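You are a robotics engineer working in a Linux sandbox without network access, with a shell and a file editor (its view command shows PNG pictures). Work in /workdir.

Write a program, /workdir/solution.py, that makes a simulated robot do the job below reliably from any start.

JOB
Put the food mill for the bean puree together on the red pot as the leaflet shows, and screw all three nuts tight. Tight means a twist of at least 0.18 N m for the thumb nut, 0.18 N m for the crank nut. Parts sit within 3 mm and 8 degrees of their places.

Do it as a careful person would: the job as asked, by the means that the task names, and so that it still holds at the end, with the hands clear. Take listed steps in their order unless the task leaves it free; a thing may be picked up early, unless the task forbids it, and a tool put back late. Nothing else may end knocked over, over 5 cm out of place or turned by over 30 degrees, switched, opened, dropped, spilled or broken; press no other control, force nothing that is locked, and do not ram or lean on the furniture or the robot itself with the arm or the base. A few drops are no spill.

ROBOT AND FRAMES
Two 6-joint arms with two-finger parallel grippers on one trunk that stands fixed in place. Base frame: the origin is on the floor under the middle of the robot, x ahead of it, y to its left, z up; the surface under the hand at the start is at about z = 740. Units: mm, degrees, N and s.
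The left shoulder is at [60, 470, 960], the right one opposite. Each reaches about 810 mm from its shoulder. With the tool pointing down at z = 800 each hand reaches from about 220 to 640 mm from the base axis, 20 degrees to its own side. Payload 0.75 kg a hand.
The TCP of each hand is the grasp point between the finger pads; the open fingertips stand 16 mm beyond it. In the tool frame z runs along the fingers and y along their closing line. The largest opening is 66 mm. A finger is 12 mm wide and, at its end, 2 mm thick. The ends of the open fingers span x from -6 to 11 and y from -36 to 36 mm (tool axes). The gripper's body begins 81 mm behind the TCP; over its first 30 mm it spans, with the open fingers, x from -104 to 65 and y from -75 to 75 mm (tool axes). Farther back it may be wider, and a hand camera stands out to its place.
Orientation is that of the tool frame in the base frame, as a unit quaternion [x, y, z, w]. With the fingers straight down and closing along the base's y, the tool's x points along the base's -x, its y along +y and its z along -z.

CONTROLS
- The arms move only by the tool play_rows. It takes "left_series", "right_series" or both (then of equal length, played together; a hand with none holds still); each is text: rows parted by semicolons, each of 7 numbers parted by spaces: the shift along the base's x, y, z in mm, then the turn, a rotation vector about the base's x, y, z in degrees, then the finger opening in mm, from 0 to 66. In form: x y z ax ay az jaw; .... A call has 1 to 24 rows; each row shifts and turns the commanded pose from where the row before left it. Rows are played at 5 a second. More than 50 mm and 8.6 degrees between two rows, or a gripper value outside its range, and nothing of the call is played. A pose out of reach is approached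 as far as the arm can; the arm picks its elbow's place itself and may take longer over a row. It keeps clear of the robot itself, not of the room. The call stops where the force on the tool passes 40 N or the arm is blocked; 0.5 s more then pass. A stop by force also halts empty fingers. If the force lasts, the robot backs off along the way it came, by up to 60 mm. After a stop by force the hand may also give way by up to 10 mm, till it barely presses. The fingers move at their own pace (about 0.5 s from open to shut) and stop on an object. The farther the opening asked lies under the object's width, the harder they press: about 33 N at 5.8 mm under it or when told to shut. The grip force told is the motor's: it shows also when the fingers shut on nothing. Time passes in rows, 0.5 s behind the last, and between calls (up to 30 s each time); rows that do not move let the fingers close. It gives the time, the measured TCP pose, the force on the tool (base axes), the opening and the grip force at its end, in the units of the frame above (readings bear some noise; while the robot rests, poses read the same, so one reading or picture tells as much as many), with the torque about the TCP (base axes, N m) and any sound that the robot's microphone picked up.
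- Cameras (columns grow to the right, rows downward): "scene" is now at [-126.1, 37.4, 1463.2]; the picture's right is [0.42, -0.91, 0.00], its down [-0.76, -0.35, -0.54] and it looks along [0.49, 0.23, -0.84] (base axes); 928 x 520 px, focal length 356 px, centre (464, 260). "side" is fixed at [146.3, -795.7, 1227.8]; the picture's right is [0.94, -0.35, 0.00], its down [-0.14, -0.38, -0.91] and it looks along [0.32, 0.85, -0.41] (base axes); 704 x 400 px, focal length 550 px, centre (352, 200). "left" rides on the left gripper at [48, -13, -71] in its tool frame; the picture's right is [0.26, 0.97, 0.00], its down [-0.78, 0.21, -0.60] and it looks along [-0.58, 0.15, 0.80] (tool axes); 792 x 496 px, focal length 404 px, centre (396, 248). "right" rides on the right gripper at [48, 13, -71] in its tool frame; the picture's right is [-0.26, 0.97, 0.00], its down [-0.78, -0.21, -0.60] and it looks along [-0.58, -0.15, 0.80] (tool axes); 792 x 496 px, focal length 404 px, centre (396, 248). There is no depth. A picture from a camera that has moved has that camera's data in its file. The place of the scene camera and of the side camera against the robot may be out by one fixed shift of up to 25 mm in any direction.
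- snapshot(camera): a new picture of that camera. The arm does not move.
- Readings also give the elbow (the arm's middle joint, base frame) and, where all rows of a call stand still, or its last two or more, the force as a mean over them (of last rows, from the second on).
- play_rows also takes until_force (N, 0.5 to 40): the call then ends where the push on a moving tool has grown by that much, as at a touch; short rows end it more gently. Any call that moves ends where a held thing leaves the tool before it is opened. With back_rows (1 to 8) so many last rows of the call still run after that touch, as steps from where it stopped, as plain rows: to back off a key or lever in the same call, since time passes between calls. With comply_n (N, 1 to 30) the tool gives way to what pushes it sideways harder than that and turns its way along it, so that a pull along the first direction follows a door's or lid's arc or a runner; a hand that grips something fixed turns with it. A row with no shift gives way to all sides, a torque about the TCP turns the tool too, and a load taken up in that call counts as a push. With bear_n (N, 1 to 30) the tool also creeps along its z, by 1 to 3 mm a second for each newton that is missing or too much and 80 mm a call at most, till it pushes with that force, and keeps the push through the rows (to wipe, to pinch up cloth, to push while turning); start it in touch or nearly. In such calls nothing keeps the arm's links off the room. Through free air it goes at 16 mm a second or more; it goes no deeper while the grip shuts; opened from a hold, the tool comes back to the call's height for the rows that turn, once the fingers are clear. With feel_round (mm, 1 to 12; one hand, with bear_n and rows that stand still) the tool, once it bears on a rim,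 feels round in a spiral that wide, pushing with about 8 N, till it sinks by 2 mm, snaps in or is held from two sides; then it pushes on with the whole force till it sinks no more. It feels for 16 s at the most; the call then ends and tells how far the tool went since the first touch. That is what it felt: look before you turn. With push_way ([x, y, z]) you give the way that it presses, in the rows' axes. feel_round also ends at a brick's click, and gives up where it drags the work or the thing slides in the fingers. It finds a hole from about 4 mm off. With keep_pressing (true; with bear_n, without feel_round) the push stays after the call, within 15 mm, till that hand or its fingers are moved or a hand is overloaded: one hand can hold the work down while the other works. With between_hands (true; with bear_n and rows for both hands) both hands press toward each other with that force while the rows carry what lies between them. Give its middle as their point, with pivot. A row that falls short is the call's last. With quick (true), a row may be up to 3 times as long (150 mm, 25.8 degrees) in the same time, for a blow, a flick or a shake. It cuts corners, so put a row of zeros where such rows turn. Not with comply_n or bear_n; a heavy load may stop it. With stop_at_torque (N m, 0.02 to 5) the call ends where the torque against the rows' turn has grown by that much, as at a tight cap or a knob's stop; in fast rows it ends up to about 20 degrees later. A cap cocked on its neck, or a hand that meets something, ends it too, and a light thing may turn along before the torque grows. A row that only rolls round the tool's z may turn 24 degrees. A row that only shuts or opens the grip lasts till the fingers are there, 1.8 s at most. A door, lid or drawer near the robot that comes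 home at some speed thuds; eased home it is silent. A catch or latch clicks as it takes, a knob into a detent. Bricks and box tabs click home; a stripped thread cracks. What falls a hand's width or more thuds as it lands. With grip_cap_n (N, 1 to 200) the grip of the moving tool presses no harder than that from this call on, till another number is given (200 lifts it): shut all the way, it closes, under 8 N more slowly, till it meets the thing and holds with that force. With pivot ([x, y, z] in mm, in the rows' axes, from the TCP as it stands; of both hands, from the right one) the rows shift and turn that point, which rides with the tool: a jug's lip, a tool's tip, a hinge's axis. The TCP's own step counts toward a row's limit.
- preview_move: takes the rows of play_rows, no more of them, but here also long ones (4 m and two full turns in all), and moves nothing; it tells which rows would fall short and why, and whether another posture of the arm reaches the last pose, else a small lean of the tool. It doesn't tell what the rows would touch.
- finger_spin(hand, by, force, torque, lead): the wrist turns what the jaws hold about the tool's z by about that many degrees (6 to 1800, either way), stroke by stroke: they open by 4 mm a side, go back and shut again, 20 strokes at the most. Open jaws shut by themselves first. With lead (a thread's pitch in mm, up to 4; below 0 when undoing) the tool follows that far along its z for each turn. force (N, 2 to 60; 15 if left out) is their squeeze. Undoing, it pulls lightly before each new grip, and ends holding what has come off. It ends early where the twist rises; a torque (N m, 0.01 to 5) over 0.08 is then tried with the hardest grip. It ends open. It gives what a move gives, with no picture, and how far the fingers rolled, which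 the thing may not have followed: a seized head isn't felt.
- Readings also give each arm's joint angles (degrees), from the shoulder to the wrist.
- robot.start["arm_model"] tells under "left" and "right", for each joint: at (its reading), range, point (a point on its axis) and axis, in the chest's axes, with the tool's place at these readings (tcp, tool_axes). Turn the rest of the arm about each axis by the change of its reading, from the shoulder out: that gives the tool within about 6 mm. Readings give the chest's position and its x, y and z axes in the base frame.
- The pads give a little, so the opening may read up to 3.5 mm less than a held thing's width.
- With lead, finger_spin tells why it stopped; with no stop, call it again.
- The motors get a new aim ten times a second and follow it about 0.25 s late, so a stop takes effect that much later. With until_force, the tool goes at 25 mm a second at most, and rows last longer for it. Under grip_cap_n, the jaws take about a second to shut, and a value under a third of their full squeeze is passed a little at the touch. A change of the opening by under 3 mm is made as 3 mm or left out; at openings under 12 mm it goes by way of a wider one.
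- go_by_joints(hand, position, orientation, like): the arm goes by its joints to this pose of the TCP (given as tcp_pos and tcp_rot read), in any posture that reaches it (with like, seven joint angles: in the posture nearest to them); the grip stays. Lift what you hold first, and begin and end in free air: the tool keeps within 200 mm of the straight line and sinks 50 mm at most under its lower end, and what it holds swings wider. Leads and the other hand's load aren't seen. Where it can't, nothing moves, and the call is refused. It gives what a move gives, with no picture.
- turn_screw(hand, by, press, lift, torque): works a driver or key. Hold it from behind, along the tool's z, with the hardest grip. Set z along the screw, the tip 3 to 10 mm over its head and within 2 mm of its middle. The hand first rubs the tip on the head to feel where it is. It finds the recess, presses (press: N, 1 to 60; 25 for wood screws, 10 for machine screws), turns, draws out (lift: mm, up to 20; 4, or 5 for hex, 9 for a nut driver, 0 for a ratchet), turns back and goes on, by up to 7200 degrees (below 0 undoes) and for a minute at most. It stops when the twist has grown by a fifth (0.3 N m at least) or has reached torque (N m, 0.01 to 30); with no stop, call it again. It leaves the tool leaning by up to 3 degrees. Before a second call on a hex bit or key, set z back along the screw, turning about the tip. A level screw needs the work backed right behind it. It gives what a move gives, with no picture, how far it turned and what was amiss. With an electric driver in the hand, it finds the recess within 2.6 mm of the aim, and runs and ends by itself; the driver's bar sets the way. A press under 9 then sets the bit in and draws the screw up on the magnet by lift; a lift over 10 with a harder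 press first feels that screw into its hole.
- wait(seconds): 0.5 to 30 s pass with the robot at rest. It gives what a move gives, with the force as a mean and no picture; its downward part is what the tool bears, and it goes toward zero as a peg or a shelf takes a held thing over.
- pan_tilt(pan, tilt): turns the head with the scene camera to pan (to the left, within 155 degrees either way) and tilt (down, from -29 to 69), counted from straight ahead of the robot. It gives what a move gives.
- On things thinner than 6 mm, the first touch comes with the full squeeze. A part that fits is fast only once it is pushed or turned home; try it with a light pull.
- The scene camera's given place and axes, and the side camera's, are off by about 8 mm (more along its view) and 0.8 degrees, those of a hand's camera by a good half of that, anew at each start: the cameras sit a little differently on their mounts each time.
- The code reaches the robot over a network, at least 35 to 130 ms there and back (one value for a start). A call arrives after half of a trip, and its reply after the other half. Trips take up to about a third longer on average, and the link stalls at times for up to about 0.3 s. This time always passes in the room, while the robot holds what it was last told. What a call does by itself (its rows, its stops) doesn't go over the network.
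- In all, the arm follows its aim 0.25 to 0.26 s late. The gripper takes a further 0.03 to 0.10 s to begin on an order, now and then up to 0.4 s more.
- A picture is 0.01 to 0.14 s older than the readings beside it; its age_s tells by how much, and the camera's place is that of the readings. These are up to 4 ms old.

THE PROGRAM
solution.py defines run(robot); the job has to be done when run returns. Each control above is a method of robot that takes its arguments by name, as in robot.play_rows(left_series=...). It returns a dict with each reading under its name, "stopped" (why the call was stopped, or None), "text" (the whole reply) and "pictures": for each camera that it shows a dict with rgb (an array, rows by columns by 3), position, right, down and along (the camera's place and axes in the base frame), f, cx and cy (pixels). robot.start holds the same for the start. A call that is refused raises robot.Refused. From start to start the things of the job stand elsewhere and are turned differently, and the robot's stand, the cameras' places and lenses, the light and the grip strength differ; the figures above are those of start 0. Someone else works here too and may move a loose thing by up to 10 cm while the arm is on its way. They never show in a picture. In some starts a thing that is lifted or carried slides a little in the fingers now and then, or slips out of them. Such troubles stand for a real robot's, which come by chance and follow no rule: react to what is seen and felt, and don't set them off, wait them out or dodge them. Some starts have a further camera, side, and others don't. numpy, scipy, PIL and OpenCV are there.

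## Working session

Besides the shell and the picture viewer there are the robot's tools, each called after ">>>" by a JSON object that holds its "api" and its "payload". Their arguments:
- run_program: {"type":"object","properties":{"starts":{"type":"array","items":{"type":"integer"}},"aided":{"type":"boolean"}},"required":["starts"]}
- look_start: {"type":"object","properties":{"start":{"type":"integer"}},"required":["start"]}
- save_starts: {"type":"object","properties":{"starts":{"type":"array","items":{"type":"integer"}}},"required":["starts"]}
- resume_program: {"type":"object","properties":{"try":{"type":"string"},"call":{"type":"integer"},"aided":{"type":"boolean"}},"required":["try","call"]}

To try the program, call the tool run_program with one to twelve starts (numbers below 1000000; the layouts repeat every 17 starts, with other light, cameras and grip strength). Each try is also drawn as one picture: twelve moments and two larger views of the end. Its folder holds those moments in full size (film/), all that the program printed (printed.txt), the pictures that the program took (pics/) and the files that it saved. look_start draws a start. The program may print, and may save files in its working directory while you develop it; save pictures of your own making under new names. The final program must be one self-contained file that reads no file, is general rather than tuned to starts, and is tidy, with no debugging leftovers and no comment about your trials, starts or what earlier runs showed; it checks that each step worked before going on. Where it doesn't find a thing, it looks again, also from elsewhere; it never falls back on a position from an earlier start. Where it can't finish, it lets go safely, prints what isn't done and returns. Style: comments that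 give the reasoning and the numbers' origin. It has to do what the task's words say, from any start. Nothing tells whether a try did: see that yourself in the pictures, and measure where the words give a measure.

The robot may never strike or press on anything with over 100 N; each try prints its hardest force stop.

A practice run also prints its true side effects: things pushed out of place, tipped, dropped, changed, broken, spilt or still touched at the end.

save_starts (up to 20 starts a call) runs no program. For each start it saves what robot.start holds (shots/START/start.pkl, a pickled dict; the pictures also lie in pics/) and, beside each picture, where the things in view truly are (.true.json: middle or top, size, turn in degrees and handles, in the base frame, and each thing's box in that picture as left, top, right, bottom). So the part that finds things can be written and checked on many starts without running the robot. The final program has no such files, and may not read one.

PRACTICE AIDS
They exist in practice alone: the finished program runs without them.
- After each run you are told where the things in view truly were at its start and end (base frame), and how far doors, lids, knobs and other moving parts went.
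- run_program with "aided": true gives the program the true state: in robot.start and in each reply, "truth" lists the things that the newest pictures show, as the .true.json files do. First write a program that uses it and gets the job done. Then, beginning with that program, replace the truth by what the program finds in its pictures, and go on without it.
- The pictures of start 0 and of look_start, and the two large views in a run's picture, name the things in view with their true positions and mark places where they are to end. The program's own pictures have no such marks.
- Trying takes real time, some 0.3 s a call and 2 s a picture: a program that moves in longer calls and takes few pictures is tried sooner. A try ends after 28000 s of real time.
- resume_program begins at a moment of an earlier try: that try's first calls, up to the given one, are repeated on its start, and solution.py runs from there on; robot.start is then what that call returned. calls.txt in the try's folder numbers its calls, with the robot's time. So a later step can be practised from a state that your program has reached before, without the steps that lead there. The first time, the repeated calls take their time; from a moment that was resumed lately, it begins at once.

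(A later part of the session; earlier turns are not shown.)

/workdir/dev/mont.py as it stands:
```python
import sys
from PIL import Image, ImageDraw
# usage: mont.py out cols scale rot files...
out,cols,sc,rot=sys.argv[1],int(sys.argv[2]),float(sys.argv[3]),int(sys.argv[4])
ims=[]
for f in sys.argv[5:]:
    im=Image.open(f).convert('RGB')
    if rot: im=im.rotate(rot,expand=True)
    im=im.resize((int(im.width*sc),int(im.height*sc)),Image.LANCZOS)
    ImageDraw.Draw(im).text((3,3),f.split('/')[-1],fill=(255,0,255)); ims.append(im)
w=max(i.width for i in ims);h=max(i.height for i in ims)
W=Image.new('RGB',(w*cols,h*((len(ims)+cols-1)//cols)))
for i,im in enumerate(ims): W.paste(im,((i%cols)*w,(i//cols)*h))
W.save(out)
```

>>> {"api": "run_program", "payload": {"starts": [18,21,25,30,17,24,26,29,20,23,27,33], "aided": true}}

```text
start 18: the program ran to its end; ended at 433 s after 177 calls; force stops 0; side effects: none; picture: runs/038_start18/film.png
truly, at the start (base frame, mm): enamel pot middle [386.0, 275.0, 782.0], turned -92.0 degrees; mill bowl middle [500.0, 660.0, 790.0], turned -94.0 degrees; sieve disc middle [647.0, -141.0, 749.0], turned -116.0 degrees; mill paddle middle [380.0, 93.0, 792.0], turned -81.0 degrees; spacer bush middle [418.0, -7.0, 761.0], turned 57.0 degrees; bridge bar middle [298.0, 515.0, 745.0], turned 57.0 degrees; crank middle [242.0, 109.0, 763.0], turned 97.0 degrees; thumb nut middle [256.0, 3.0, 749.0], turned 168.0 degrees; thumb nut middle [404.0, -86.0, 749.0], turned -4.0 degrees; crank nut middle [524.0, -145.0, 751.0], turned -169.0 degrees; leaflet middle [693.0, 178.0, 873.0], turned -80.0 degrees
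truly, at the end (base frame, mm): enamel pot middle [386.0, 275.0, 782.0], turned -92.0 degrees; mill bowl middle [507.0, 669.0, 790.0], turned -106.0 degrees; sieve disc middle [647.0, -141.0, 749.0], turned -116.0 degrees; mill paddle middle [380.0, 93.0, 792.0], turned -81.0 degrees; spacer bush middle [418.0, -7.0, 761.0], turned 57.0 degrees; bridge bar middle [298.0, 515.0, 745.0], turned 57.0 degrees; crank middle [542.0, 495.0, 763.0], turned -28.0 degrees; thumb nut middle [256.0, 3.0, 749.0], turned 168.0 degrees; thumb nut middle [404.0, -86.0, 749.0], turned -4.0 degrees; crank nut middle [524.0, -145.0, 751.0], turned -169.0 degrees; rice pan middle [312.0, -464.0, 761.0], turned -90.0 degrees; pan rack middle [330.0, -654.0, 796.0], turned -90.0 degrees; bean pan middle [510.0, -448.0, 761.0], turned -90.0 degrees; small inner pot middle [560.0, -654.0, 810.0], turned -90.0 degrees

start 21: the program ran to its end; ended at 434 s after 171 calls; force stops 0; side effects: none; picture: runs/038_start21/film.png
truly, at the start (base frame, mm): enamel pot middle [555.0, 130.0, 782.0], turned -87.0 degrees; mill bowl middle [601.0, 411.0, 790.0], turned 92.0 degrees; sieve disc middle [649.0, -291.0, 749.0], turned -25.0 degrees; mill paddle middle [624.0, -76.0, 792.0], turned -44.0 degrees; spacer bush middle [323.0, -215.0, 761.0], turned 157.0 degrees; bridge bar middle [390.0, 415.0, 745.0], turned -54.0 degrees; crank middle [383.0, 137.0, 763.0], turned -81.0 degrees; thumb nut middle [525.0, -267.0, 749.0], turned 120.0 degrees; thumb nut middle [346.0, -282.0, 749.0], turned -120.0 degrees; crank nut middle [500.0, -116.0, 751.0], turned -126.0 degrees
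truly, at the end (base frame, mm): enamel pot middle [555.0, 130.0, 782.0], turned -87.0 degrees; mill bowl middle [601.0, 411.0, 790.0], turned 92.0 degrees; sieve disc middle [649.0, -291.0, 749.0], turned -25.0 degrees; mill paddle middle [624.0, -76.0, 792.0], turned -44.0 degrees; spacer bush middle [323.0, -215.0, 761.0], turned 157.0 degrees; bridge bar middle [390.0, 415.0, 745.0], turned -54.0 degrees; crank middle [427.0, 556.0, 763.0], turned 148.0 degrees; thumb nut middle [525.0, -267.0, 749.0], turned 120.0 degrees; thumb nut middle [346.0, -282.0, 749.0], turned -120.0 degrees; crank nut middle [500.0, -116.0, 751.0], turned -126.0 degrees; rice pan middle [412.0, -614.0, 761.0], turned -90.0 degrees; pan rack middle [430.0, -804.0, 796.0], turned -90.0 degrees; bean pan middle [610.0, -598.0, 761.0], turned -90.0 degrees

start 25: the program ran to its end; ended at 391 s after 158 calls; force stops 0; side effects: none; picture: runs/038_start25/film.png
truly, at the start (base frame, mm): enamel pot middle [591.0, 230.0, 782.0], turned -87.0 degrees; mill bowl middle [631.0, 531.0, 790.0], turned -101.0 degrees; sieve disc middle [661.0, -221.0, 749.0], turned -79.0 degrees; mill paddle middle [609.0, -14.0, 792.0], turned 176.0 degrees; spacer bush middle [426.0, -59.0, 761.0], turned 126.0 degrees; bridge bar middle [422.0, 334.0, 745.0], turned -94.0 degrees; crank middle [439.0, 22.0, 763.0], turned 113.0 degrees; thumb nut middle [506.0, -10.0, 749.0], turned -155.0 degrees; thumb nut middle [372.0, -26.0, 749.0], turned 32.0 degrees; crank nut middle [449.0, -265.0, 751.0], turned 0.0 degrees
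truly, at the end (base frame, mm): enamel pot middle [591.0, 230.0, 782.0], turned -87.0 degrees; mill bowl middle [631.0, 531.0, 790.0], turned -101.0 degrees; sieve disc middle [661.0, -221.0, 749.0], turned -79.0 degrees; mill paddle middle [609.0, -14.0, 792.0], turned 176.0 degrees; spacer bush middle [426.0, -59.0, 761.0], turned 126.0 degrees; bridge bar middle [422.0, 334.0, 745.0], turned -94.0 degrees; crank middle [431.0, 503.0, 763.0], turned -147.0 degrees; thumb nut middle [506.0, -10.0, 749.0], turned -155.0 degrees; thumb nut middle [372.0, -26.0, 749.0], turned 32.0 degrees; crank nut middle [449.0, -265.0, 751.0], turned 0.0 degrees; rice pan middle [462.0, -514.0, 761.0], turned -90.0 degrees; pan rack middle [480.0, -704.0, 796.0], turned -90.0 degrees; bean pan middle [660.0, -498.0, 761.0], turned -90.0 degrees

start 30: the program ran to its end; ended at 376 s after 152 calls; force stops 0; side effects: none; picture: runs/038_start30/film.png
truly, at the start (base frame, mm): enamel pot middle [538.0, 220.0, 782.0], turned -88.0 degrees; mill bowl middle [569.0, 507.0, 790.0], turned 91.0 degrees; sieve disc middle [578.0, -158.0, 749.0], turned -115.0 degrees; mill paddle middle [571.0, 17.0, 792.0], turned 47.0 degrees; spacer bush middle [327.0, -48.0, 761.0], turned 63.0 degrees; bridge bar middle [340.0, 543.0, 745.0], turned -99.0 degrees; crank middle [336.0, 101.0, 763.0], turned 168.0 degrees; thumb nut middle [354.0, 168.0, 749.0], turned 105.0 degrees; thumb nut middle [343.0, -212.0, 749.0], turned -142.0 degrees; crank nut middle [442.0, -157.0, 751.0], turned 138.0 degrees
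truly, at the end (base frame, mm): enamel pot middle [538.0, 220.0, 782.0], turned -88.0 degrees; mill bowl middle [569.0, 507.0, 790.0], turned 91.0 degrees; sieve disc middle [578.0, -158.0, 749.0], turned -115.0 degrees; mill paddle middle [571.0, 17.0, 792.0], turned 47.0 degrees; spacer bush middle [327.0, -48.0, 761.0], turned 63.0 degrees; bridge bar middle [340.0, 543.0, 745.0], turned -99.0 degrees; crank middle [374.0, 314.0, 763.0], turned 32.0 degrees; thumb nut middle [354.0, 168.0, 749.0], turned 105.0 degrees; thumb nut middle [343.0, -212.0, 749.0], turned -142.0 degrees; crank nut middle [442.0, -157.0, 751.0], turned 138.0 degrees; rice pan middle [412.0, -514.0, 761.0], turned -90.0 degrees; pan rack middle [430.0, -704.0, 796.0], turned -90.0 degrees; bean pan middle [610.0, -498.0, 761.0], turned -90.0 degrees; small inner pot middle [660.0, -704.0, 810.0], turned -90.0 degrees

start 17: the program ran to its end; ended at 926 s after 308 calls; force stops 0; side effects: none; picture: runs/038_start17/film.png
truly, at the start (base frame, mm): enamel pot middle [450.0, 134.0, 782.0], turned -87.0 degrees; mill bowl middle [434.0, 474.0, 790.0], turned -88.0 degrees; sieve disc middle [629.0, -232.0, 749.0], turned 69.0 degrees; mill paddle middle [357.0, -111.0, 792.0], turned 3.0 degrees; spacer bush middle [266.0, 57.0, 761.0], turned -135.0 degrees; bridge bar middle [231.0, 336.0, 745.0], turned -96.0 degrees; crank middle [347.0, -234.0, 763.0], turned -164.0 degrees; thumb nut middle [276.0, 127.0, 749.0], turned -32.0 degrees; thumb nut middle [259.0, -61.0, 749.0], turned 122.0 degrees; crank nut middle [463.0, -113.0, 751.0], turned -59.0 degrees
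truly, at the end (base frame, mm): enamel pot middle [407.0, 215.0, 782.0], turned -101.0 degrees; mill bowl middle [406.0, 216.0, 817.0], turned -99.0 degrees; sieve disc middle [629.0, -232.0, 749.0], turned 69.0 degrees; mill paddle middle [357.0, -111.0, 792.0], turned 3.0 degrees; spacer bush middle [266.0, 57.0, 761.0], turned -135.0 degrees; bridge bar middle [231.0, 336.0, 745.0], turned -96.0 degrees; crank middle [547.0, 388.0, 763.0], turned -17.0 degrees; thumb nut middle [276.0, 127.0, 749.0], turned -32.0 degrees; thumb nut middle [259.0, -61.0, 749.0], turned 122.0 degrees; crank nut middle [463.0, -113.0, 751.0], turned -59.0 degrees; rice pan middle [312.0, -614.0, 761.0], turned -90.0 degrees; bean pan middle [510.0, -598.0, 761.0], turned -90.0 degrees; pan rack middle [330.0, -804.0, 796.0], turned -90.0 degrees; small inner pot middle [560.0, -804.0, 810.0], turned -90.0 degrees

start 24: the program ran to its end; ended at 606 s after 223 calls; force stops 0; side effects: none; picture: runs/038_start24/film.png
truly, at the start (base frame, mm): enamel pot middle [422.0, 83.0, 782.0], turned -88.0 degrees; mill bowl middle [463.0, 405.0, 790.0], turned -99.0 degrees; sieve disc middle [289.0, -367.0, 749.0], turned -91.0 degrees; mill paddle middle [560.0, -98.0, 792.0], turned -87.0 degrees; spacer bush middle [539.0, -268.0, 761.0], turned 104.0 degrees; bridge bar middle [268.0, 360.0, 745.0], turned 113.0 degrees; crank middle [294.0, -100.0, 763.0], turned 57.0 degrees; thumb nut middle [250.0, 72.0, 749.0], turned -1.0 degrees; thumb nut middle [450.0, -231.0, 749.0], turned -2.0 degrees; crank nut middle [579.0, -211.0, 751.0], turned 136.0 degrees; leaflet middle [730.0, 54.0, 873.0], turned -90.0 degrees
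truly, at the end (base frame, mm): enamel pot middle [366.0, 129.0, 782.0], turned -90.0 degrees; mill bowl middle [367.0, 129.0, 817.0], turned -90.0 degrees; sieve disc middle [289.0, -367.0, 749.0], turned -91.0 degrees; mill paddle middle [560.0, -98.0, 792.0], turned -87.0 degrees; spacer bush middle [539.0, -268.0, 761.0], turned 104.0 degrees; bridge bar middle [268.0, 360.0, 745.0], turned 113.0 degrees; crank middle [547.0, 276.0, 763.0], turned 30.0 degrees; thumb nut middle [250.0, 72.0, 749.0], turned -1.0 degrees; thumb nut middle [450.0, -231.0, 749.0], turned -2.0 degrees; crank nut middle [579.0, -211.0, 751.0], turned 136.0 degrees; rice pan middle [312.0, -664.0, 761.0], turned -90.0 degrees; bean pan middle [510.0, -648.0, 761.0], turned -90.0 degrees; pan rack middle [330.0, -854.0, 796.0], turned -90.0 degrees

start 26: the program ran to its end; ended at 624 s after 241 calls; force stops 0; side effects: none; picture: runs/038_start26/film.png
truly, at the start (base frame, mm): enamel pot middle [457.0, 260.0, 782.0], turned -81.0 degrees; mill bowl middle [479.0, 578.0, 790.0], turned -96.0 degrees; sieve disc middle [463.0, -131.0, 749.0], turned -153.0 degrees; mill paddle middle [263.0, -229.0, 792.0], turned -138.0 degrees; spacer bush middle [597.0, -37.0, 761.0], turned 63.0 degrees; bridge bar middle [271.0, 548.0, 745.0], turned 100.0 degrees; crank middle [395.0, 58.0, 763.0], turned 146.0 degrees; thumb nut middle [278.0, 72.0, 749.0], turned -92.0 degrees; thumb nut middle [289.0, 8.0, 749.0], turned 93.0 degrees; crank nut middle [279.0, -60.0, 751.0], turned -77.0 degrees; leaflet middle [732.0, 331.0, 873.0], turned -87.0 degrees
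truly, at the end (base frame, mm): enamel pot middle [400.0, 221.0, 782.0], turned -77.0 degrees; mill bowl middle [401.0, 221.0, 817.0], turned -76.0 degrees; sieve disc middle [463.0, -131.0, 749.0], turned -153.0 degrees; mill paddle middle [263.0, -229.0, 792.0], turned -138.0 degrees; spacer bush middle [597.0, -37.0, 761.0], turned 63.0 degrees; bridge bar middle [271.0, 548.0, 745.0], turned 100.0 degrees; crank middle [499.0, 423.0, 763.0], turned 147.0 degrees; thumb nut middle [278.0, 72.0, 749.0], turned -92.0 degrees; thumb nut middle [289.0, 8.0, 749.0], turned 93.0 degrees; crank nut middle [279.0, -60.0, 751.0], turned -77.0 degrees; rice pan middle [312.0, -514.0, 761.0], turned -90.0 degrees; pan rack middle [330.0, -704.0, 796.0], turned -90.0 degrees; bean pan middle [510.0, -498.0, 761.0], turned -90.0 degrees; small inner pot middle [560.0, -704.0, 810.0], turned -90.0 degrees

start 29: the program ran to its end; ended at 348 s after 134 calls; force stops 0; side effects: none; picture: runs/038_start29/film.png
truly, at the start (base frame, mm): enamel pot middle [532.0, 190.0, 782.0], turned -88.0 degrees; mill bowl middle [513.0, 520.0, 790.0], turned -86.0 degrees; sieve disc middle [468.0, -153.0, 749.0], turned 38.0 degrees; mill paddle middle [448.0, 6.0, 792.0], turned 85.0 degrees; spacer bush middle [332.0, -174.0, 761.0], turned -100.0 degrees; bridge bar middle [313.0, 445.0, 745.0], turned -91.0 degrees; crank middle [276.0, 249.0, 763.0], turned 132.0 degrees; thumb nut middle [358.0, 112.0, 749.0], turned 158.0 degrees; thumb nut middle [333.0, -6.0, 749.0], turned 74.0 degrees; crank nut middle [642.0, -34.0, 751.0], turned 100.0 degrees
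truly, at the end (base frame, mm): enamel pot middle [459.0, 223.0, 782.0], turned -91.0 degrees; mill bowl middle [459.0, 221.0, 817.0], turned -91.0 degrees; sieve disc middle [468.0, -153.0, 749.0], turned 38.0 degrees; mill paddle middle [448.0, 6.0, 792.0], turned 85.0 degrees; spacer bush middle [332.0, -174.0, 761.0], turned -100.0 degrees; bridge bar middle [313.0, 445.0, 745.0], turned -91.0 degrees; crank middle [704.0, 273.0, 752.0], turned 74.0 degrees; thumb nut middle [358.0, 112.0, 749.0], turned 158.0 degrees; thumb nut middle [333.0, -6.0, 749.0], turned 74.0 degrees; crank nut middle [642.0, -34.0, 751.0], turned 100.0 degrees; rice pan middle [362.0, -564.0, 761.0], turned -90.0 degrees; pan rack middle [380.0, -754.0, 796.0], turned -90.0 degrees; bean pan middle [560.0, -548.0, 761.0], turned -90.0 degrees; small inner pot middle [610.0, -754.0, 810.0], turned -90.0 degrees

start 20: the program ran to its end; ended at 840 s after 370 calls; force stops 0; side effects: none; picture: runs/038_start20/film.png
truly, at the start (base frame, mm): enamel pot middle [519.0, 189.0, 782.0], turned -84.0 degrees; mill bowl middle [535.0, 492.0, 790.0], turned 85.0 degrees; sieve disc middle [594.0, -218.0, 749.0], turned 172.0 degrees; mill paddle middle [561.0, -39.0, 792.0], turned -124.0 degrees; spacer bush middle [351.0, -222.0, 761.0], turned 14.0 degrees; bridge bar middle [333.0, 455.0, 745.0], turned 89.0 degrees; crank middle [312.0, 162.0, 763.0], turned -108.0 degrees; thumb nut middle [368.0, -73.0, 749.0], turned 4.0 degrees; thumb nut middle [425.0, -224.0, 749.0], turned -80.0 degrees; crank nut middle [449.0, -60.0, 751.0], turned 164.0 degrees
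truly, at the end (base frame, mm): enamel pot middle [487.0, 202.0, 782.0], turned -113.0 degrees; mill bowl middle [485.0, 202.0, 817.0], turned 67.0 degrees; sieve disc middle [485.0, 201.0, 779.0], turned -79.0 degrees; mill paddle middle [485.0, 201.0, 825.0], turned -114.0 degrees; spacer bush middle [486.0, 200.0, 824.0], turned 93.0 degrees; bridge bar middle [333.0, 455.0, 745.0], turned 89.0 degrees; crank middle [312.0, 162.0, 763.0], turned -108.0 degrees; thumb nut middle [368.0, -73.0, 749.0], turned 4.0 degrees; thumb nut middle [425.0, -224.0, 749.0], turned -80.0 degrees; crank nut middle [449.0, -60.0, 751.0], turned 164.0 degrees; rice pan middle [362.0, -564.0, 761.0], turned -90.0 degrees; pan rack middle [380.0, -754.0, 796.0], turned -90.0 degrees; bean pan middle [560.0, -548.0, 761.0], turned -90.0 degrees; small inner pot middle [610.0, -754.0, 810.0], turned -90.0 degrees
Trouble with the sieve disc: the left arm was stopped: stopped in row 7 (left hand): the held thing left the tool; the commanded pose is now the measured one.
Trouble with the sieve disc: the left arm was stopped: stopped in row 9 (left hand): the held thing left the tool; the commanded pose is now the measured one.
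Trouble with the paddle: fault.
Trouble with the spacer bush: fault.
Trouble with the spacer bush: no way is found to take up the fallen spacer bush.

start 23: the program ran to its end; ended at 942 s after 384 calls; force stops 0; side effects: none; picture: runs/038_start23/film.png
truly, at the start (base frame, mm): enamel pot middle [540.0, 115.0, 782.0], turned 0.0 degrees; mill bowl middle [562.0, 456.0, 790.0], turned 173.0 degrees; sieve disc middle [568.0, -338.0, 749.0], turned -131.0 degrees; mill paddle middle [558.0, -105.0, 792.0], turned -60.0 degrees; spacer bush middle [352.0, -413.0, 761.0], turned 47.0 degrees; bridge bar middle [345.0, 366.0, 745.0], turned 89.0 degrees; crank middle [291.0, 138.0, 763.0], turned 69.0 degrees; thumb nut middle [314.0, -166.0, 749.0], turned -137.0 degrees; thumb nut middle [417.0, -372.0, 749.0], turned -119.0 degrees; crank nut middle [346.0, -110.0, 751.0], turned -59.0 degrees
truly, at the end (base frame, mm): enamel pot middle [444.0, 126.0, 782.0], turned 42.0 degrees; mill bowl middle [443.0, 127.0, 817.0], turned -138.0 degrees; sieve disc middle [444.0, 128.0, 779.0], turned -128.0 degrees; mill paddle middle [455.0, -74.0, 792.0], turned -26.0 degrees; spacer bush middle [352.0, -413.0, 761.0], turned 47.0 degrees; bridge bar middle [345.0, 366.0, 745.0], turned 89.0 degrees; crank middle [291.0, 138.0, 763.0], turned 69.0 degrees; thumb nut middle [314.0, -166.0, 749.0], turned -137.0 degrees; thumb nut middle [417.0, -372.0, 749.0], turned -119.0 degrees; crank nut middle [346.0, -110.0, 751.0], turned -59.0 degrees; rice pan middle [362.0, -664.0, 761.0], turned -90.0 degrees; bean pan middle [560.0, -648.0, 761.0], turned -90.0 degrees; pan rack middle [380.0, -854.0, 796.0], turned -90.0 degrees
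Trouble with the mill bowl: fault.
Trouble with the mill bowl: the mill bowl is not found standing on the table.
Trouble with the sieve disc: fault.

start 27: the program ran to its end; ended at 774 s after 369 calls; force stops 0; side effects: none; picture: runs/038_start27/film.png
truly, at the start (base frame, mm): enamel pot middle [474.0, 146.0, 782.0], turned -88.0 degrees; mill bowl middle [527.0, 467.0, 790.0], turned 77.0 degrees; sieve disc middle [505.0, -246.0, 749.0], turned 89.0 degrees; mill paddle middle [589.0, -96.0, 792.0], turned 115.0 degrees; spacer bush middle [283.0, 29.0, 761.0], turned 75.0 degrees; bridge bar middle [327.0, 400.0, 745.0], turned 81.0 degrees; crank middle [353.0, -163.0, 763.0], turned -138.0 degrees; thumb nut middle [432.0, -79.0, 749.0], turned -121.0 degrees; thumb nut middle [402.0, -334.0, 749.0], turned -9.0 degrees; crank nut middle [404.0, -25.0, 751.0], turned -151.0 degrees
truly, at the end (base frame, mm): enamel pot middle [417.0, 196.0, 782.0], turned -87.0 degrees; mill bowl middle [417.0, 196.0, 817.0], turned 92.0 degrees; sieve disc middle [399.0, 195.0, 789.0], turned -152.0 degrees; mill paddle middle [589.0, -96.0, 792.0], turned 115.0 degrees; spacer bush middle [283.0, 29.0, 761.0], turned 75.0 degrees; bridge bar middle [327.0, 400.0, 745.0], turned 81.0 degrees; crank middle [353.0, -163.0, 763.0], turned -138.0 degrees; thumb nut middle [432.0, -79.0, 749.0], turned -121.0 degrees; thumb nut middle [402.0, -334.0, 749.0], turned -9.0 degrees; crank nut middle [404.0, -25.0, 751.0], turned -151.0 degrees; rice pan middle [362.0, -614.0, 761.0], turned -90.0 degrees; bean pan middle [560.0, -598.0, 761.0], turned -90.0 degrees; pan rack middle [380.0, -804.0, 796.0], turned -90.0 degrees
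Trouble with the mill bowl: the mill bowl is not seen lying on its seat.
Trouble with the sieve disc: the right arm was stopped: stopped in row 8 (right hand): the held thing left the tool; the commanded pose is now the measured one.
Trouble with the sieve disc: fault.
Trouble with the sieve disc: the sieve disc is not found standing on the table.
Trouble with the sieve disc: the sieve disc is not found standing on the table.
Trouble with the sieve disc: the sieve disc is not found standing on the table.

start 33: the program ran to its end; ended at 554 s after 276 calls; force stops 0; side effects: none; picture: runs/038_start33/film.png
truly, at the start (base frame, mm): enamel pot middle [430.0, 200.0, 782.0], turned 88.0 degrees; mill bowl middle [578.0, 581.0, 790.0], turned -7.0 degrees; sieve disc middle [672.0, -244.0, 749.0], turned 167.0 degrees; mill paddle middle [433.0, -212.0, 792.0], turned 74.0 degrees; spacer bush middle [396.0, 69.0, 761.0], turned -153.0 degrees; bridge bar middle [438.0, 405.0, 745.0], turned -169.0 degrees; crank middle [400.0, -58.0, 763.0], turned 79.0 degrees; thumb nut middle [344.0, 53.0, 749.0], turned 39.0 degrees; thumb nut middle [269.0, -23.0, 749.0], turned 105.0 degrees; crank nut middle [314.0, -84.0, 751.0], turned -155.0 degrees
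truly, at the end (base frame, mm): enamel pot middle [430.0, 200.0, 782.0], turned 88.0 degrees; mill bowl middle [430.0, 200.0, 817.0], turned -92.0 degrees; sieve disc middle [431.0, 199.0, 779.0], turned -140.0 degrees; mill paddle middle [433.0, -212.0, 792.0], turned 74.0 degrees; spacer bush middle [572.0, 342.0, 761.0], turned 153.0 degrees; bridge bar middle [438.0, 405.0, 745.0], turned -169.0 degrees; crank middle [400.0, -58.0, 763.0], turned 79.0 degrees; thumb nut middle [344.0, 53.0, 749.0], turned 39.0 degrees; thumb nut middle [269.0, -23.0, 749.0], turned 105.0 degrees; crank nut middle [314.0, -84.0, 751.0], turned -155.0 degrees; rice pan middle [362.0, -564.0, 761.0], turned -90.0 degrees; pan rack middle [380.0, -754.0, 796.0], turned -90.0 degrees; bean pan middle [560.0, -548.0, 761.0], turned -90.0 degrees; small inner pot middle [610.0, -754.0, 810.0], turned -90.0 degrees
Trouble with the sieve disc: fault.
```

```bash
cd /workdir; for n in 18 21 25 30 17 24 26 29; do echo "=== $n"; grep -v "in hand was\|gripped\|fingers \|seen \[\|set down\|pushed to\|lined up\|inserted" runs/038_start$n/notes.txt | awk '/TIPPED|DROPPED/{p=1} p' | cut -c1-170; done
```

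```text
=== 18
[75 184s] TIPPED at [352. 444.] 57.23
[75 184s] === checkpoint tipped0 call 75 cpu 48
[81 192s] found fallen crank 360 worth 1.45 [375.57 512.41 739.59] 142.31 None
[81 192s] STATE [([354.0, 484.0, 753.0], 88, 53.0)]
[84 211s] plan fallen crank ('left', 0, -35.0, 0.0, False)
[95 239s] turn up fallen crank 360 [394.   514.   739.82] -150.0 5.31
[107 268s] plan crank ('left', 180, 0, 0, False)
[125 306s] FETCHED [([360.0, 506.0, 763.0], 0, -151.0)]
[146 361s] TIPPED at [618. 528.] -37.2
[146 361s] === checkpoint tipped1 call 146 cpu 96
[152 369s] found crank 360 worth 1.4 [507.71 510.32 740.08] -26.71 None
[152 369s] STATE [([539.0, 495.0, 763.0], 0, -26.0)]
[155 385s] plan crank ('left', 180, 0, -8, False)
[165 410s]   moved crank 0.57 0.86 [-1.19 -1.08 -1.11 -7.36  0.96  0.37]
[167 413s]   moved crank 0.34 0.75 [ 0.   -1.03 13.58  4.88 26.82  2.29]
[173 429s] FETCHED [([542.0, 495.0, 763.0], 0, -28.0)]
[177 433s] end cpu 120
=== 21
[23 80s] TIPPED at [366. 192.] -160.51
[23 80s] === checkpoint tipped0 call 23 cpu 37
[29 89s] found fallen crank 360 worth 1.55 [307.14 154.26 741.42] -75.37 None
[29 89s] STATE [([343.0, 160.0, 753.0], 88, -165.0)]
[32 108s] plan fallen crank ('left', 0, -35.0, 0.0, False)
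[43 136s] turn up fallen crank 360 [352.   276.   740.39] -60.0 4.36
[54 164s] plan crank ('left', 180, 0, 0, False)
[73 205s] FETCHED [([361.0, 242.0, 763.0], 0, -62.0)]
[93 252s] TIPPED at [408. 528.] -22.01
[93 252s] === checkpoint tipped1 call 93 cpu 88
[99 260s] found fallen crank 360 worth 0.84 [475.08 519.62 740.49] 61.75 None
[99 260s] STATE [([448.0, 538.0, 753.0], 88, -27.0)]
[103 280s] plan fallen crank ('left', 180, 0, 0, array([455., 525.]))
[124 331s] plan fallen crank ('left', 0, -35.0, 0.0, False)
[134 355s] turn up fallen crank 360 [450.   528.   740.62] 150.0 4.35
[147 388s] plan crank ('left', 180, 0, 0, False)
[167 430s] FETCHED [([427.0, 556.0, 763.0], 0, 148.0)]
[171 434s] end cpu 136
=== 25
[25 86s] TIPPED at [422. 542.] -152.18
[25 86s] === checkpoint tipped0 call 25 cpu 35
[31 94s] found fallen crank 360 worth 1.36 [357.13 529.99 738.84] 120.97 None
[31 94s] STATE [([388.0, 546.0, 753.0], 88, -149.0)]
[34 115s] plan fallen crank ('left', 0, -35.0, 0.0, False)
[46 146s] turn up fallen crank 360 [352.  528.  742.2] 0.0 4.3
[58 175s] plan crank ('left', 0, 0, 0, False)
[79 218s] FETCHED [([391.0, 535.0, 763.0], 0, 0.0)]
[99 263s] TIPPED at [380. 528.] 5.64
[99 263s] === checkpoint tipped1 call 99 cpu 86
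[105 271s] found fallen crank 360 worth 1.03 [452.61 512.79 741.78] -79.23 None
[105 271s] STATE [([424.0, 507.0, 753.0], 88, 11.0)]
[108 288s] plan fallen crank ('left', 180, 35.0, 0.0, False)
[111 301s]   moved fallen crank 0.55 0.62 [-1.81 -0.73 -1.2  -0.46  0.14  0.65]
[122 319s] turn up fallen crank 360 [450.   528.   741.95] -150.0 1.57
[134 346s] plan crank ('left', 180, 0, 0, False)
[154 387s] FETCHED [([431.0, 503.0, 763.0], 0, -147.0)]
[158 391s] end cpu 119
=== 30
[23 80s] TIPPED at [380. 318.] -173.52
[23 80s] === checkpoint tipped0 call 23 cpu 35
[29 88s] found fallen crank 360 worth 1.57 [317.34 332.46 740.84] 99.92 None
[29 88s] STATE [([357.0, 334.0, 753.0], 88, -170.0)]
[32 106s] plan fallen crank ('left', 180, 35.0, 0.0, False)
[42 134s] turn up fallen crank 360 [310.   332.   738.48] 30.0 3.23
[54 162s] plan crank ('left', 0, 0, 0, False)
[73 202s] FETCHED [([344.0, 356.0, 763.0], 0, 33.0)]
[94 252s] TIPPED at [366. 360.] -101.3
[94 252s] === checkpoint tipped1 call 94 cpu 83
[100 260s] found fallen crank 360 worth 1.21 [337.05 295.28 739.41] 175.09 None
[100 260s] STATE [([351.0, 326.0, 753.0], 88, -95.0)]
[103 275s] plan fallen crank ('left', 180, 35.0, 0.0, False)
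[116 305s] turn up fallen crank 360 [338.   290.   739.68] 30.0 3.62
[127 331s] plan crank ('left', 0, 0, 0, False)
[148 371s] FETCHED [([374.0, 314.0, 763.0], 0, 32.0)]
[152 375s] end cpu 113
=== 17
[96 251s] DROPPED crank [575.5  256.39 914.75]
[96 251s] === checkpoint dropped0 call 96 cpu 93
[103 261s] STATE [([556.0, 305.0, 753.0], 88, -26.0)]
[108 304s] found fallen crank 360 worth 0.33 [583.37 286.84 740.13] -116.74 None
[111 329s] plan fallen crank ('left', 180, -20, 0, array([497., 447.]))
[135 392s] plan fallen crank ('left', 0, -35.0, 0.0, False)
[145 418s] turn up fallen crank 360 [506.   444.   740.08] 30.0 3.77
[156 444s] plan crank ('left', 0, 0, 0, False)
[176 485s] FETCHED [([531.0, 474.0, 763.0], 0, 33.0)]
[179 490s] plan crank ('left', 0, 0, 0, False)
[186 510s] doubt crank 0.19 [500.17 454.12 740.01]
[186 510s] found crank 360 worth 0.38 [460.22 469.37 740.01] 61.75 [500.17 454.12 740.01]
[188 525s] plan crank ('left', 0, 0, 0, False)
[202 561s] DROPPED crank [574.19 203.69 911.41]
[202 561s] === checkpoint dropped1 call 202 cpu 219
[209 571s] STATE [([589.0, 257.0, 763.0], 0, -27.0)]
[220 657s] found crank 360 worth 0.35 [555.44 269.83 739.82] -27.63 None
[225 691s] site pot at [438.96 189.11] 75.59 to [412. 192.] 75.59 ['bridge bar']
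[225 691s] blocker bridge bar
[238 745s] dragged [-0.07  1.41  4.18 -0.55 -1.15  0.23]
[244 758s] site pot at [416.75 198.92] 78.22 to [400. 216.] 78.22 ['bridge bar']
[244 758s] blocker bridge bar
[257 811s] dragged [-0.64 -0.35  6.4  -1.6  -1.58 -0.01]
[265 833s] plan crank ('left', 15, 20, 0, array([512., 393.]))
[286 881s] plan crank ('left', 0, 0, 0, False)
[304 922s] FETCHED [([547.0, 388.0, 763.0], 0, -17.0)]
[308 926s] end cpu 422
=== 24
[88 268s] DROPPED crank [523.63 152.8  911.65]
[88 268s] === checkpoint dropped0 call 88 cpu 159
[96 279s] found crank 360 worth 1.28 [543.72 264.27 739.74] 174.96 None
[96 279s] STATE [([510.0, 262.0, 763.0], 0, 176.0)]
[99 296s] plan crank ('left', 180, 0, -8, False)
[113 328s]   moved crank 0.57 0.78 [-0.4  -0.27 -0.54 -3.75  0.58 -0.36]
[121 344s] FETCHED [([511.0, 260.0, 763.0], 0, 176.0)]
[124 350s] plan crank ('left', 180, 0, -8, False)
[135 376s]   moved crank 0.51 0.8 [-0.47 -0.93 -0.5  -7.84  1.31 -0.11]
[137 383s] DROPPED crank [502.24 168.28 912.73]
[137 383s] === checkpoint dropped1 call 137 cpu 193
[144 393s] found crank 360 worth 0.3 [564.49  87.9  739.13] 136.39 None
[144 393s] STATE [([547.0, 122.0, 753.0], 88, 126.0)]
[147 411s] found fallen crank 360 worth 0.32 [528.09 154.65 739.12] 36.52 [564.5   87.91 739.13]
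[152 436s] plan fallen crank ('left', 180, 10, 0, array([524., 258.]))
[172 488s] plan fallen crank ('left', 180, 35.0, 0.0, False)
[185 519s] turn up fallen crank 360 [520.   262.   739.18] 30.0 3.57
[198 552s] plan crank ('left', 180, 0, 0, False)
[219 601s] FETCHED [([547.0, 276.0, 763.0], 0, 30.0)]
[223 606s] end cpu 255
=== 26
[93 259s] DROPPED crank [555.87 219.8  912.72]
[93 259s] === checkpoint dropped0 call 93 cpu 90
[100 270s] found crank 360 worth 1.76 [541.05  90.37 739.75] 38.01 None
[100 270s] STATE [([562.0, 107.0, 763.0], 0, 37.0)]
[103 292s] plan crank ('left', 285, 20, 0, array([550., 327.]))
[125 343s] plan crank ('left', 0, 0, -8, False)
[138 374s]   moved crank 0.46 0.75 [ 0.11  0.67 -0.92  4.66  0.05  0.46]
[146 390s] FETCHED [([567.0, 349.0, 763.0], 0, 67.0)]
[149 396s] plan crank ('left', 0, 0, -8, False)
[160 421s]   moved crank 0.48 0.75 [-0.07  0.74 -0.33  5.1   0.62  0.5 ]
[163 431s] DROPPED crank [547.75 275.25 917.69]
[163 431s] === checkpoint dropped1 call 163 cpu 139
[169 439s] found fallen crank 360 worth 0.95 [607.8  328.44 740.07] 37.69 None
[169 439s] STATE [([586.0, 347.0, 753.0], 88, -53.0)]
[173 462s] plan fallen crank ('left', 0, 20, 0, array([516., 406.]))
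[177 484s]   moved fallen crank 0.54 0.8 [ 1.32 -0.03  0.37  0.04 -2.38  0.  ]
[195 522s] plan fallen crank ('left', 180, 35.0, 0.0, False)
[208 553s] turn up fallen crank 360 [520.   402.   739.73] 150.0 1.63
[219 579s] plan crank ('left', 180, 0, 0, False)
[237 620s] FETCHED [([499.0, 423.0, 763.0], 0, 147.0)]
[241 624s] end cpu 191
=== 29
[100 247s] DROPPED crank [595.21 227.17 911.74]
[100 247s] === checkpoint dropped0 call 100 cpu 71
[107 257s] STATE [([704.0, 273.0, 752.0], 139, 74.0)]
[112 299s] found fallen crank 360 worth 0.22 [208.28 579.33 739.91] 179.11 None
[117 330s] TROUBLE no way is found to take up the fallen crank
[122 335s] STATE [([704.0, 273.0, 752.0], 139, 74.0)]
[123 335s] TROUBLE no way is found to take up the fallen crank
[128 341s] STATE [([704.0, 273.0, 752.0], 139, 74.0)]
[129 341s] TROUBLE no way is found to take up the fallen crank
[130 341s] TROUBLE outer no way is found to take up the fallen crank
[134 348s] end cpu 132
```

```bash
cd /workdir && for n in 20 23 27 33; do echo "=== $n"; grep -v "in hand was\|fingers \|seen \[\|set down\|pushed to\|lined up" runs/038_start$n/notes.txt | awk '/TROUBLE|DROPPED/{p=1} p' | cut -c1-150; done
```

```text
=== 20
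[94 225s] TROUBLE the left arm was stopped: stopped in row 7 (left hand): the held thing left the tool; the commanded pose is now the measured one
[102 236s] found sieve disc 0 worth 1.05 [312.53  24.36 737.27] -0.01 None
[105 244s] === checkpoint 2_1 call 105 cpu 63
[110 258s] plan sieve disc ('left', 300, 0, 0, False)
[119 273s] gripped sieve disc 10.8 [0.24 0.   2.  ]
[120 276s] STOPPED stopped in row 9 (left hand): the held thing left the tool; the commanded pose is now the measured one
[120 276s] TROUBLE the left arm was stopped: stopped in row 9 (left hand): the held thing left the tool; the commanded pose is now the measured one
[128 287s] found sieve disc 0 worth 1.58 [304.55  22.03 737.12] -0.01 None
[131 295s] === checkpoint 2_2 call 131 cpu 68
[136 309s] plan sieve disc ('left', 285, 0, 0, False)
[146 325s] gripped sieve disc 10.8 [ 0.07  0.   -0.43]
[160 348s] inserted [ 0.02 -0.34  0.44  0.11 -0.25  0.02]
[165 356s] placed sieve disc [ 0.24 -0.76  0.54] 0.28 0.0
[165 356s] === checkpoint 3_2 call 165 cpu 72
[171 377s] plan paddle ('left', 75, 40, 0, array([576., 444.]))
[180 404s] gripped paddle 12.1 [ 1.09 -0.    0.24]
[193 432s] plan paddle ('left', 105, 0, 0, False)
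[200 446s] doubt paddle 0.08 [578.73 443.14 737.17]
[200 446s] found paddle 360 worth 0.32 [558.8  501.26 737.17] -137.03 [578.73 443.14 737.17]
[202 457s] plan paddle ('left', 105, 0, 0, False)
[211 472s] gripped paddle 12.1 [0.86 0.   1.65]
[219 487s] DROPPED paddle [481.81 198.5  942.06]
[219 487s] TROUBLE fault
[254 607s] === checkpoint 3_3 call 254 cpu 169
[259 620s] plan paddle ('left', 75, 0, 0, False)
[267 632s] gripped paddle 12.1 [ 0.49 -0.    0.7 ]
[283 663s] inserted [-0.74 -1.28  2.09 -4.15  0.91 -0.26]
[289 672s] inserted [-0.44 -0.35  0.97 -0.75  0.38  0.33]
[294 680s] placed paddle [0.34 0.6  0.32] 0.19 -1.15
[294 680s] === checkpoint 4_3 call 294 cpu 176
[299 692s] plan spacer bush ('right', 45, 0, 0, array([296.,  10.]))
[309 708s] gripped spacer bush 22.0 [0.9  0.   2.24]
[322 738s] plan spacer bush ('left', 240, 0, 0, False)
[331 752s] gripped spacer bush 22.7 [-0.21 -0.    0.66]
[339 766s] DROPPED spacer bush [481.71 196.74 920.75]
[339 766s] TROUBLE fault
[349 785s] found fallen spacer bush 180 worth 0.17 [205.35 164.18 737.09] -0.01 None
[353 798s] === checkpoint 4_4 call 353 cpu 191
[356 806s] doubt fallen spacer bush 0.01 [205.16 164.15 737.09]
[359 820s] found fallen spacer bush 180 worth 0.23 [217.33  63.94 737.09] 132.95 [205.17 164.15 737.09]
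[359 820s] plan fallen spacer bush None
[362 830s] doubt fallen spacer bush 0.12 [217.33  63.94 737.09]
[362 830s] TROUBLE no way is found to take up the fallen spacer bush
[370 840s] end cpu 202
=== 23
[68 199s] DROPPED mill bowl [359.63  40.67 917.22]
[68 199s] TROUBLE fault
[74 208s] found mill bowl 180 worth 0.47 [469.38 122.15 740.87] 42.23 None
[74 208s] === checkpoint 0_1 call 74 cpu 72
[77 218s] found pot 180 worth 0.17 [458.48 121.86 740.85] 44.75 [449.82 121.8  740.91]
[77 218s] site pot at [458.48 121.86] 44.75 to [458.48 121.86] 44.75 ['mill bowl']
[77 218s] blocker mill bowl
[79 222s] refuted mill bowl [469.36 122.15 740.82]
[79 222s] plan None None
[109 320s] site pot at [457.6  121.43] 44.13 to [457.6  121.43] 44.13 []
[109 320s] === checkpoint 1_1 call 109 cpu 121
[137 411s] TROUBLE the mill bowl is not found standing on the table
[170 506s] === checkpoint 1_2 call 170 cpu 203
[174 516s] plan mill bowl ('left', 270, 0, 0, False)
[182 529s] gripped mill bowl 55.2 [ 0.36 -0.    1.25]
[194 548s] inserted [ 1.18  1.01  0.65 -0.2  -0.05  0.19]
[199 557s] placed mill bowl [1.2  1.3  0.06] 0.04 -0.07
[199 557s] === checkpoint 2_2 call 199 cpu 207
[205 576s] blocker paddle
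[207 604s] plan paddle ('right', 105, 20, 0, array([ 324., -298.]))
[216 624s] gripped paddle 12.0 [-0.32 -0.   -0.5 ]
[229 650s] plan sieve disc ('right', 15, 0, 0, array([464., -74.]))
[239 666s] gripped sieve disc 10.8 [-0.32 -0.    2.2 ]
[253 699s] plan sieve disc ('left', 0, 35, 0, array([562., 346.]))
[261 715s] gripped sieve disc 10.6 [-1.15 -0.   -1.83]
[274 742s] plan sieve disc ('left', 330, 0, 0, False)
[283 756s] gripped sieve disc 10.6 [-0.16 -0.    0.78]
[292 772s] DROPPED sieve disc [457.13 122.81 901.74]
[292 772s] TROUBLE fault
[326 838s] === checkpoint 2_3 call 326 cpu 263
[330 849s] plan sieve disc ('left', 285, 0, 0, False)
[339 862s] gripped sieve disc 10.6 [-0.03 -0.   -0.58]
[353 884s] inserted [ 0.73 -0.91  0.44 -0.12  0.1  -0.02]
[358 892s] placed sieve disc [0.57 0.39 0.15] 0.16 -0.0
[358 892s] === checkpoint 3_3 call 358 cpu 266
[362 902s] plan paddle ('right', 75, 0, 0, array([464., -74.]))
[370 916s] gripped paddle 12.0 [1.12 0.   1.58]
[384 942s] end cpu 270
=== 27
[55 145s] TROUBLE the mill bowl is not seen lying on its seat
[63 161s] placed mill bowl [ 1.45  3.   -0.03] 0.13 1.14
[63 161s] === checkpoint 2_1 call 63 cpu 50
[67 171s] plan sieve disc ('right', 30, 0, 0, array([310., -74.]))
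[79 193s] gripped sieve disc 10.8 [-3.54  0.   -1.46]
[80 195s] STOPPED stopped in row 8 (right hand): the held thing left the tool; the commanded pose is now the measured one
[80 195s] TROUBLE the right arm was stopped: stopped in row 8 (right hand): the held thing left the tool; the commanded pose is now the measured one
[87 205s] found sieve disc 0 worth 0.83 [ 503.26 -253.53  738.94] 0.01 None
[89 212s] === checkpoint 2_2 call 89 cpu 57
[93 223s] plan sieve disc ('right', 30, 0, 0, array([310., -74.]))
[101 237s] gripped sieve disc 10.8 [ 0.12  0.   -0.06]
[115 268s] plan sieve disc ('left', 255, 10, 0, array([562., 346.]))
[124 283s] gripped sieve disc 10.8 [-0.61 -0.    2.25]
[137 312s] plan sieve disc ('left', 255, 0, 0, False)
[147 328s] gripped sieve disc 10.8 [ 0.3  -0.    1.32]
[156 347s] DROPPED sieve disc [360.18 208.39 906.82]
[156 347s] TROUBLE fault
[190 414s] === checkpoint 2_3 call 190 cpu 78
[194 425s] plan sieve disc ('left', 225, 0, 0, False)
[203 443s] plan None None
[231 501s] TROUBLE the sieve disc is not found standing on the table
[264 564s] === checkpoint 2_4 call 264 cpu 97
[268 575s] plan None None
[296 634s] TROUBLE the sieve disc is not found standing on the table
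[329 696s] === checkpoint 2_5 call 329 cpu 116
[333 708s] plan None None
[361 766s] TROUBLE the sieve disc is not found standing on the table
[369 774s] end cpu 126
=== 33
[136 310s] DROPPED sieve disc [405.36 209.04 907.82]
[136 310s] TROUBLE fault
[170 374s] === checkpoint 2_1 call 170 cpu 84
[174 385s] plan sieve disc ('left', 240, 0, 0, False)
[184 400s] gripped sieve disc 6.6 [-0.89 -0.   -5.94]
[190 412s]   moved sieve disc 0.39 0.67 [-3.07  2.4   9.51 -3.25  7.16 -0.11]
[190 412s] plan sieve disc ('left', 255, 0, 0, False)
[193 416s]   moved sieve disc 0.57 0.65 [ 0.24 -1.59 -1.74  0.52  0.74 -0.01]
[202 433s] plan sieve disc ('left', 240, 0, 0, False)
[205 437s]   moved sieve disc 0.53 0.72 [-0.12 -1.68 -2.27 -0.02 -0.27  0.02]
[215 455s] plan sieve disc ('left', 240, 0, 0, False)
[218 459s]   moved sieve disc 0.53 0.7 [-1.52 -2.04 -2.76  0.2  -0.91 -0.  ]
[228 477s] plan sieve disc ('left', 240, 0, 0, False)
[231 481s]   moved sieve disc 0.53 0.72 [-1.12 -2.54 -2.92  0.67 -0.23 -0.01]
[240 498s] plan sieve disc ('left', 240, 0, 0, False)
[243 502s]   moved sieve disc 0.69 0.77 [-0.2  -1.12 -1.5   0.09  0.42  0.  ]
[252 515s] gripped sieve disc 11.6 [-1.46 -0.   -5.58]
[254 518s]   moved sieve disc 0.33 0.88 [  4.45   7.69   4.69  16.74 -10.    -0.31]
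[266 536s] inserted [-0.23 -1.46  0.95 -0.47  0.17  0.18]
[271 544s] placed sieve disc [-0.5  -0.22  0.31] 0.33 -0.0
[271 544s] === checkpoint 3_1 call 271 cpu 94
[276 554s] end cpu 94
```

```bash
cd /workdir/runs && ls 038_start20/fit_03[3-6]* 038_start29/fit_01[0-2]* 038_start27/fit_0[12][59]* 038_start23/fit_007*; python /workdir/dev/mont.py /tmp/m.png 3 0.4 0 038_start20/fit_0349.jpg 038_start20/fit_0359.jpg 038_start29/fit_0112.jpg $(ls 038_start29/fit_011[3-7].jpg | tail -1) 038_start27/fit_0194.jpg 038_start23/fit_0074.jpg
```

```text
038_start20/fit_0333.jpg
038_start20/fit_0335.jpg
038_start20/fit_0337.jpg
038_start20/fit_0349.jpg
038_start20/fit_0353.jpg
038_start20/fit_0359.jpg
038_start23/fit_0074.jpg
038_start23/fit_0077.jpg
038_start27/fit_0151.jpg
038_start27/fit_0153.jpg
038_start27/fit_0190.jpg
038_start27/fit_0194.jpg
038_start27/fit_0197.jpg
038_start29/fit_0112.jpg
038_start29/fit_0115.jpg
```

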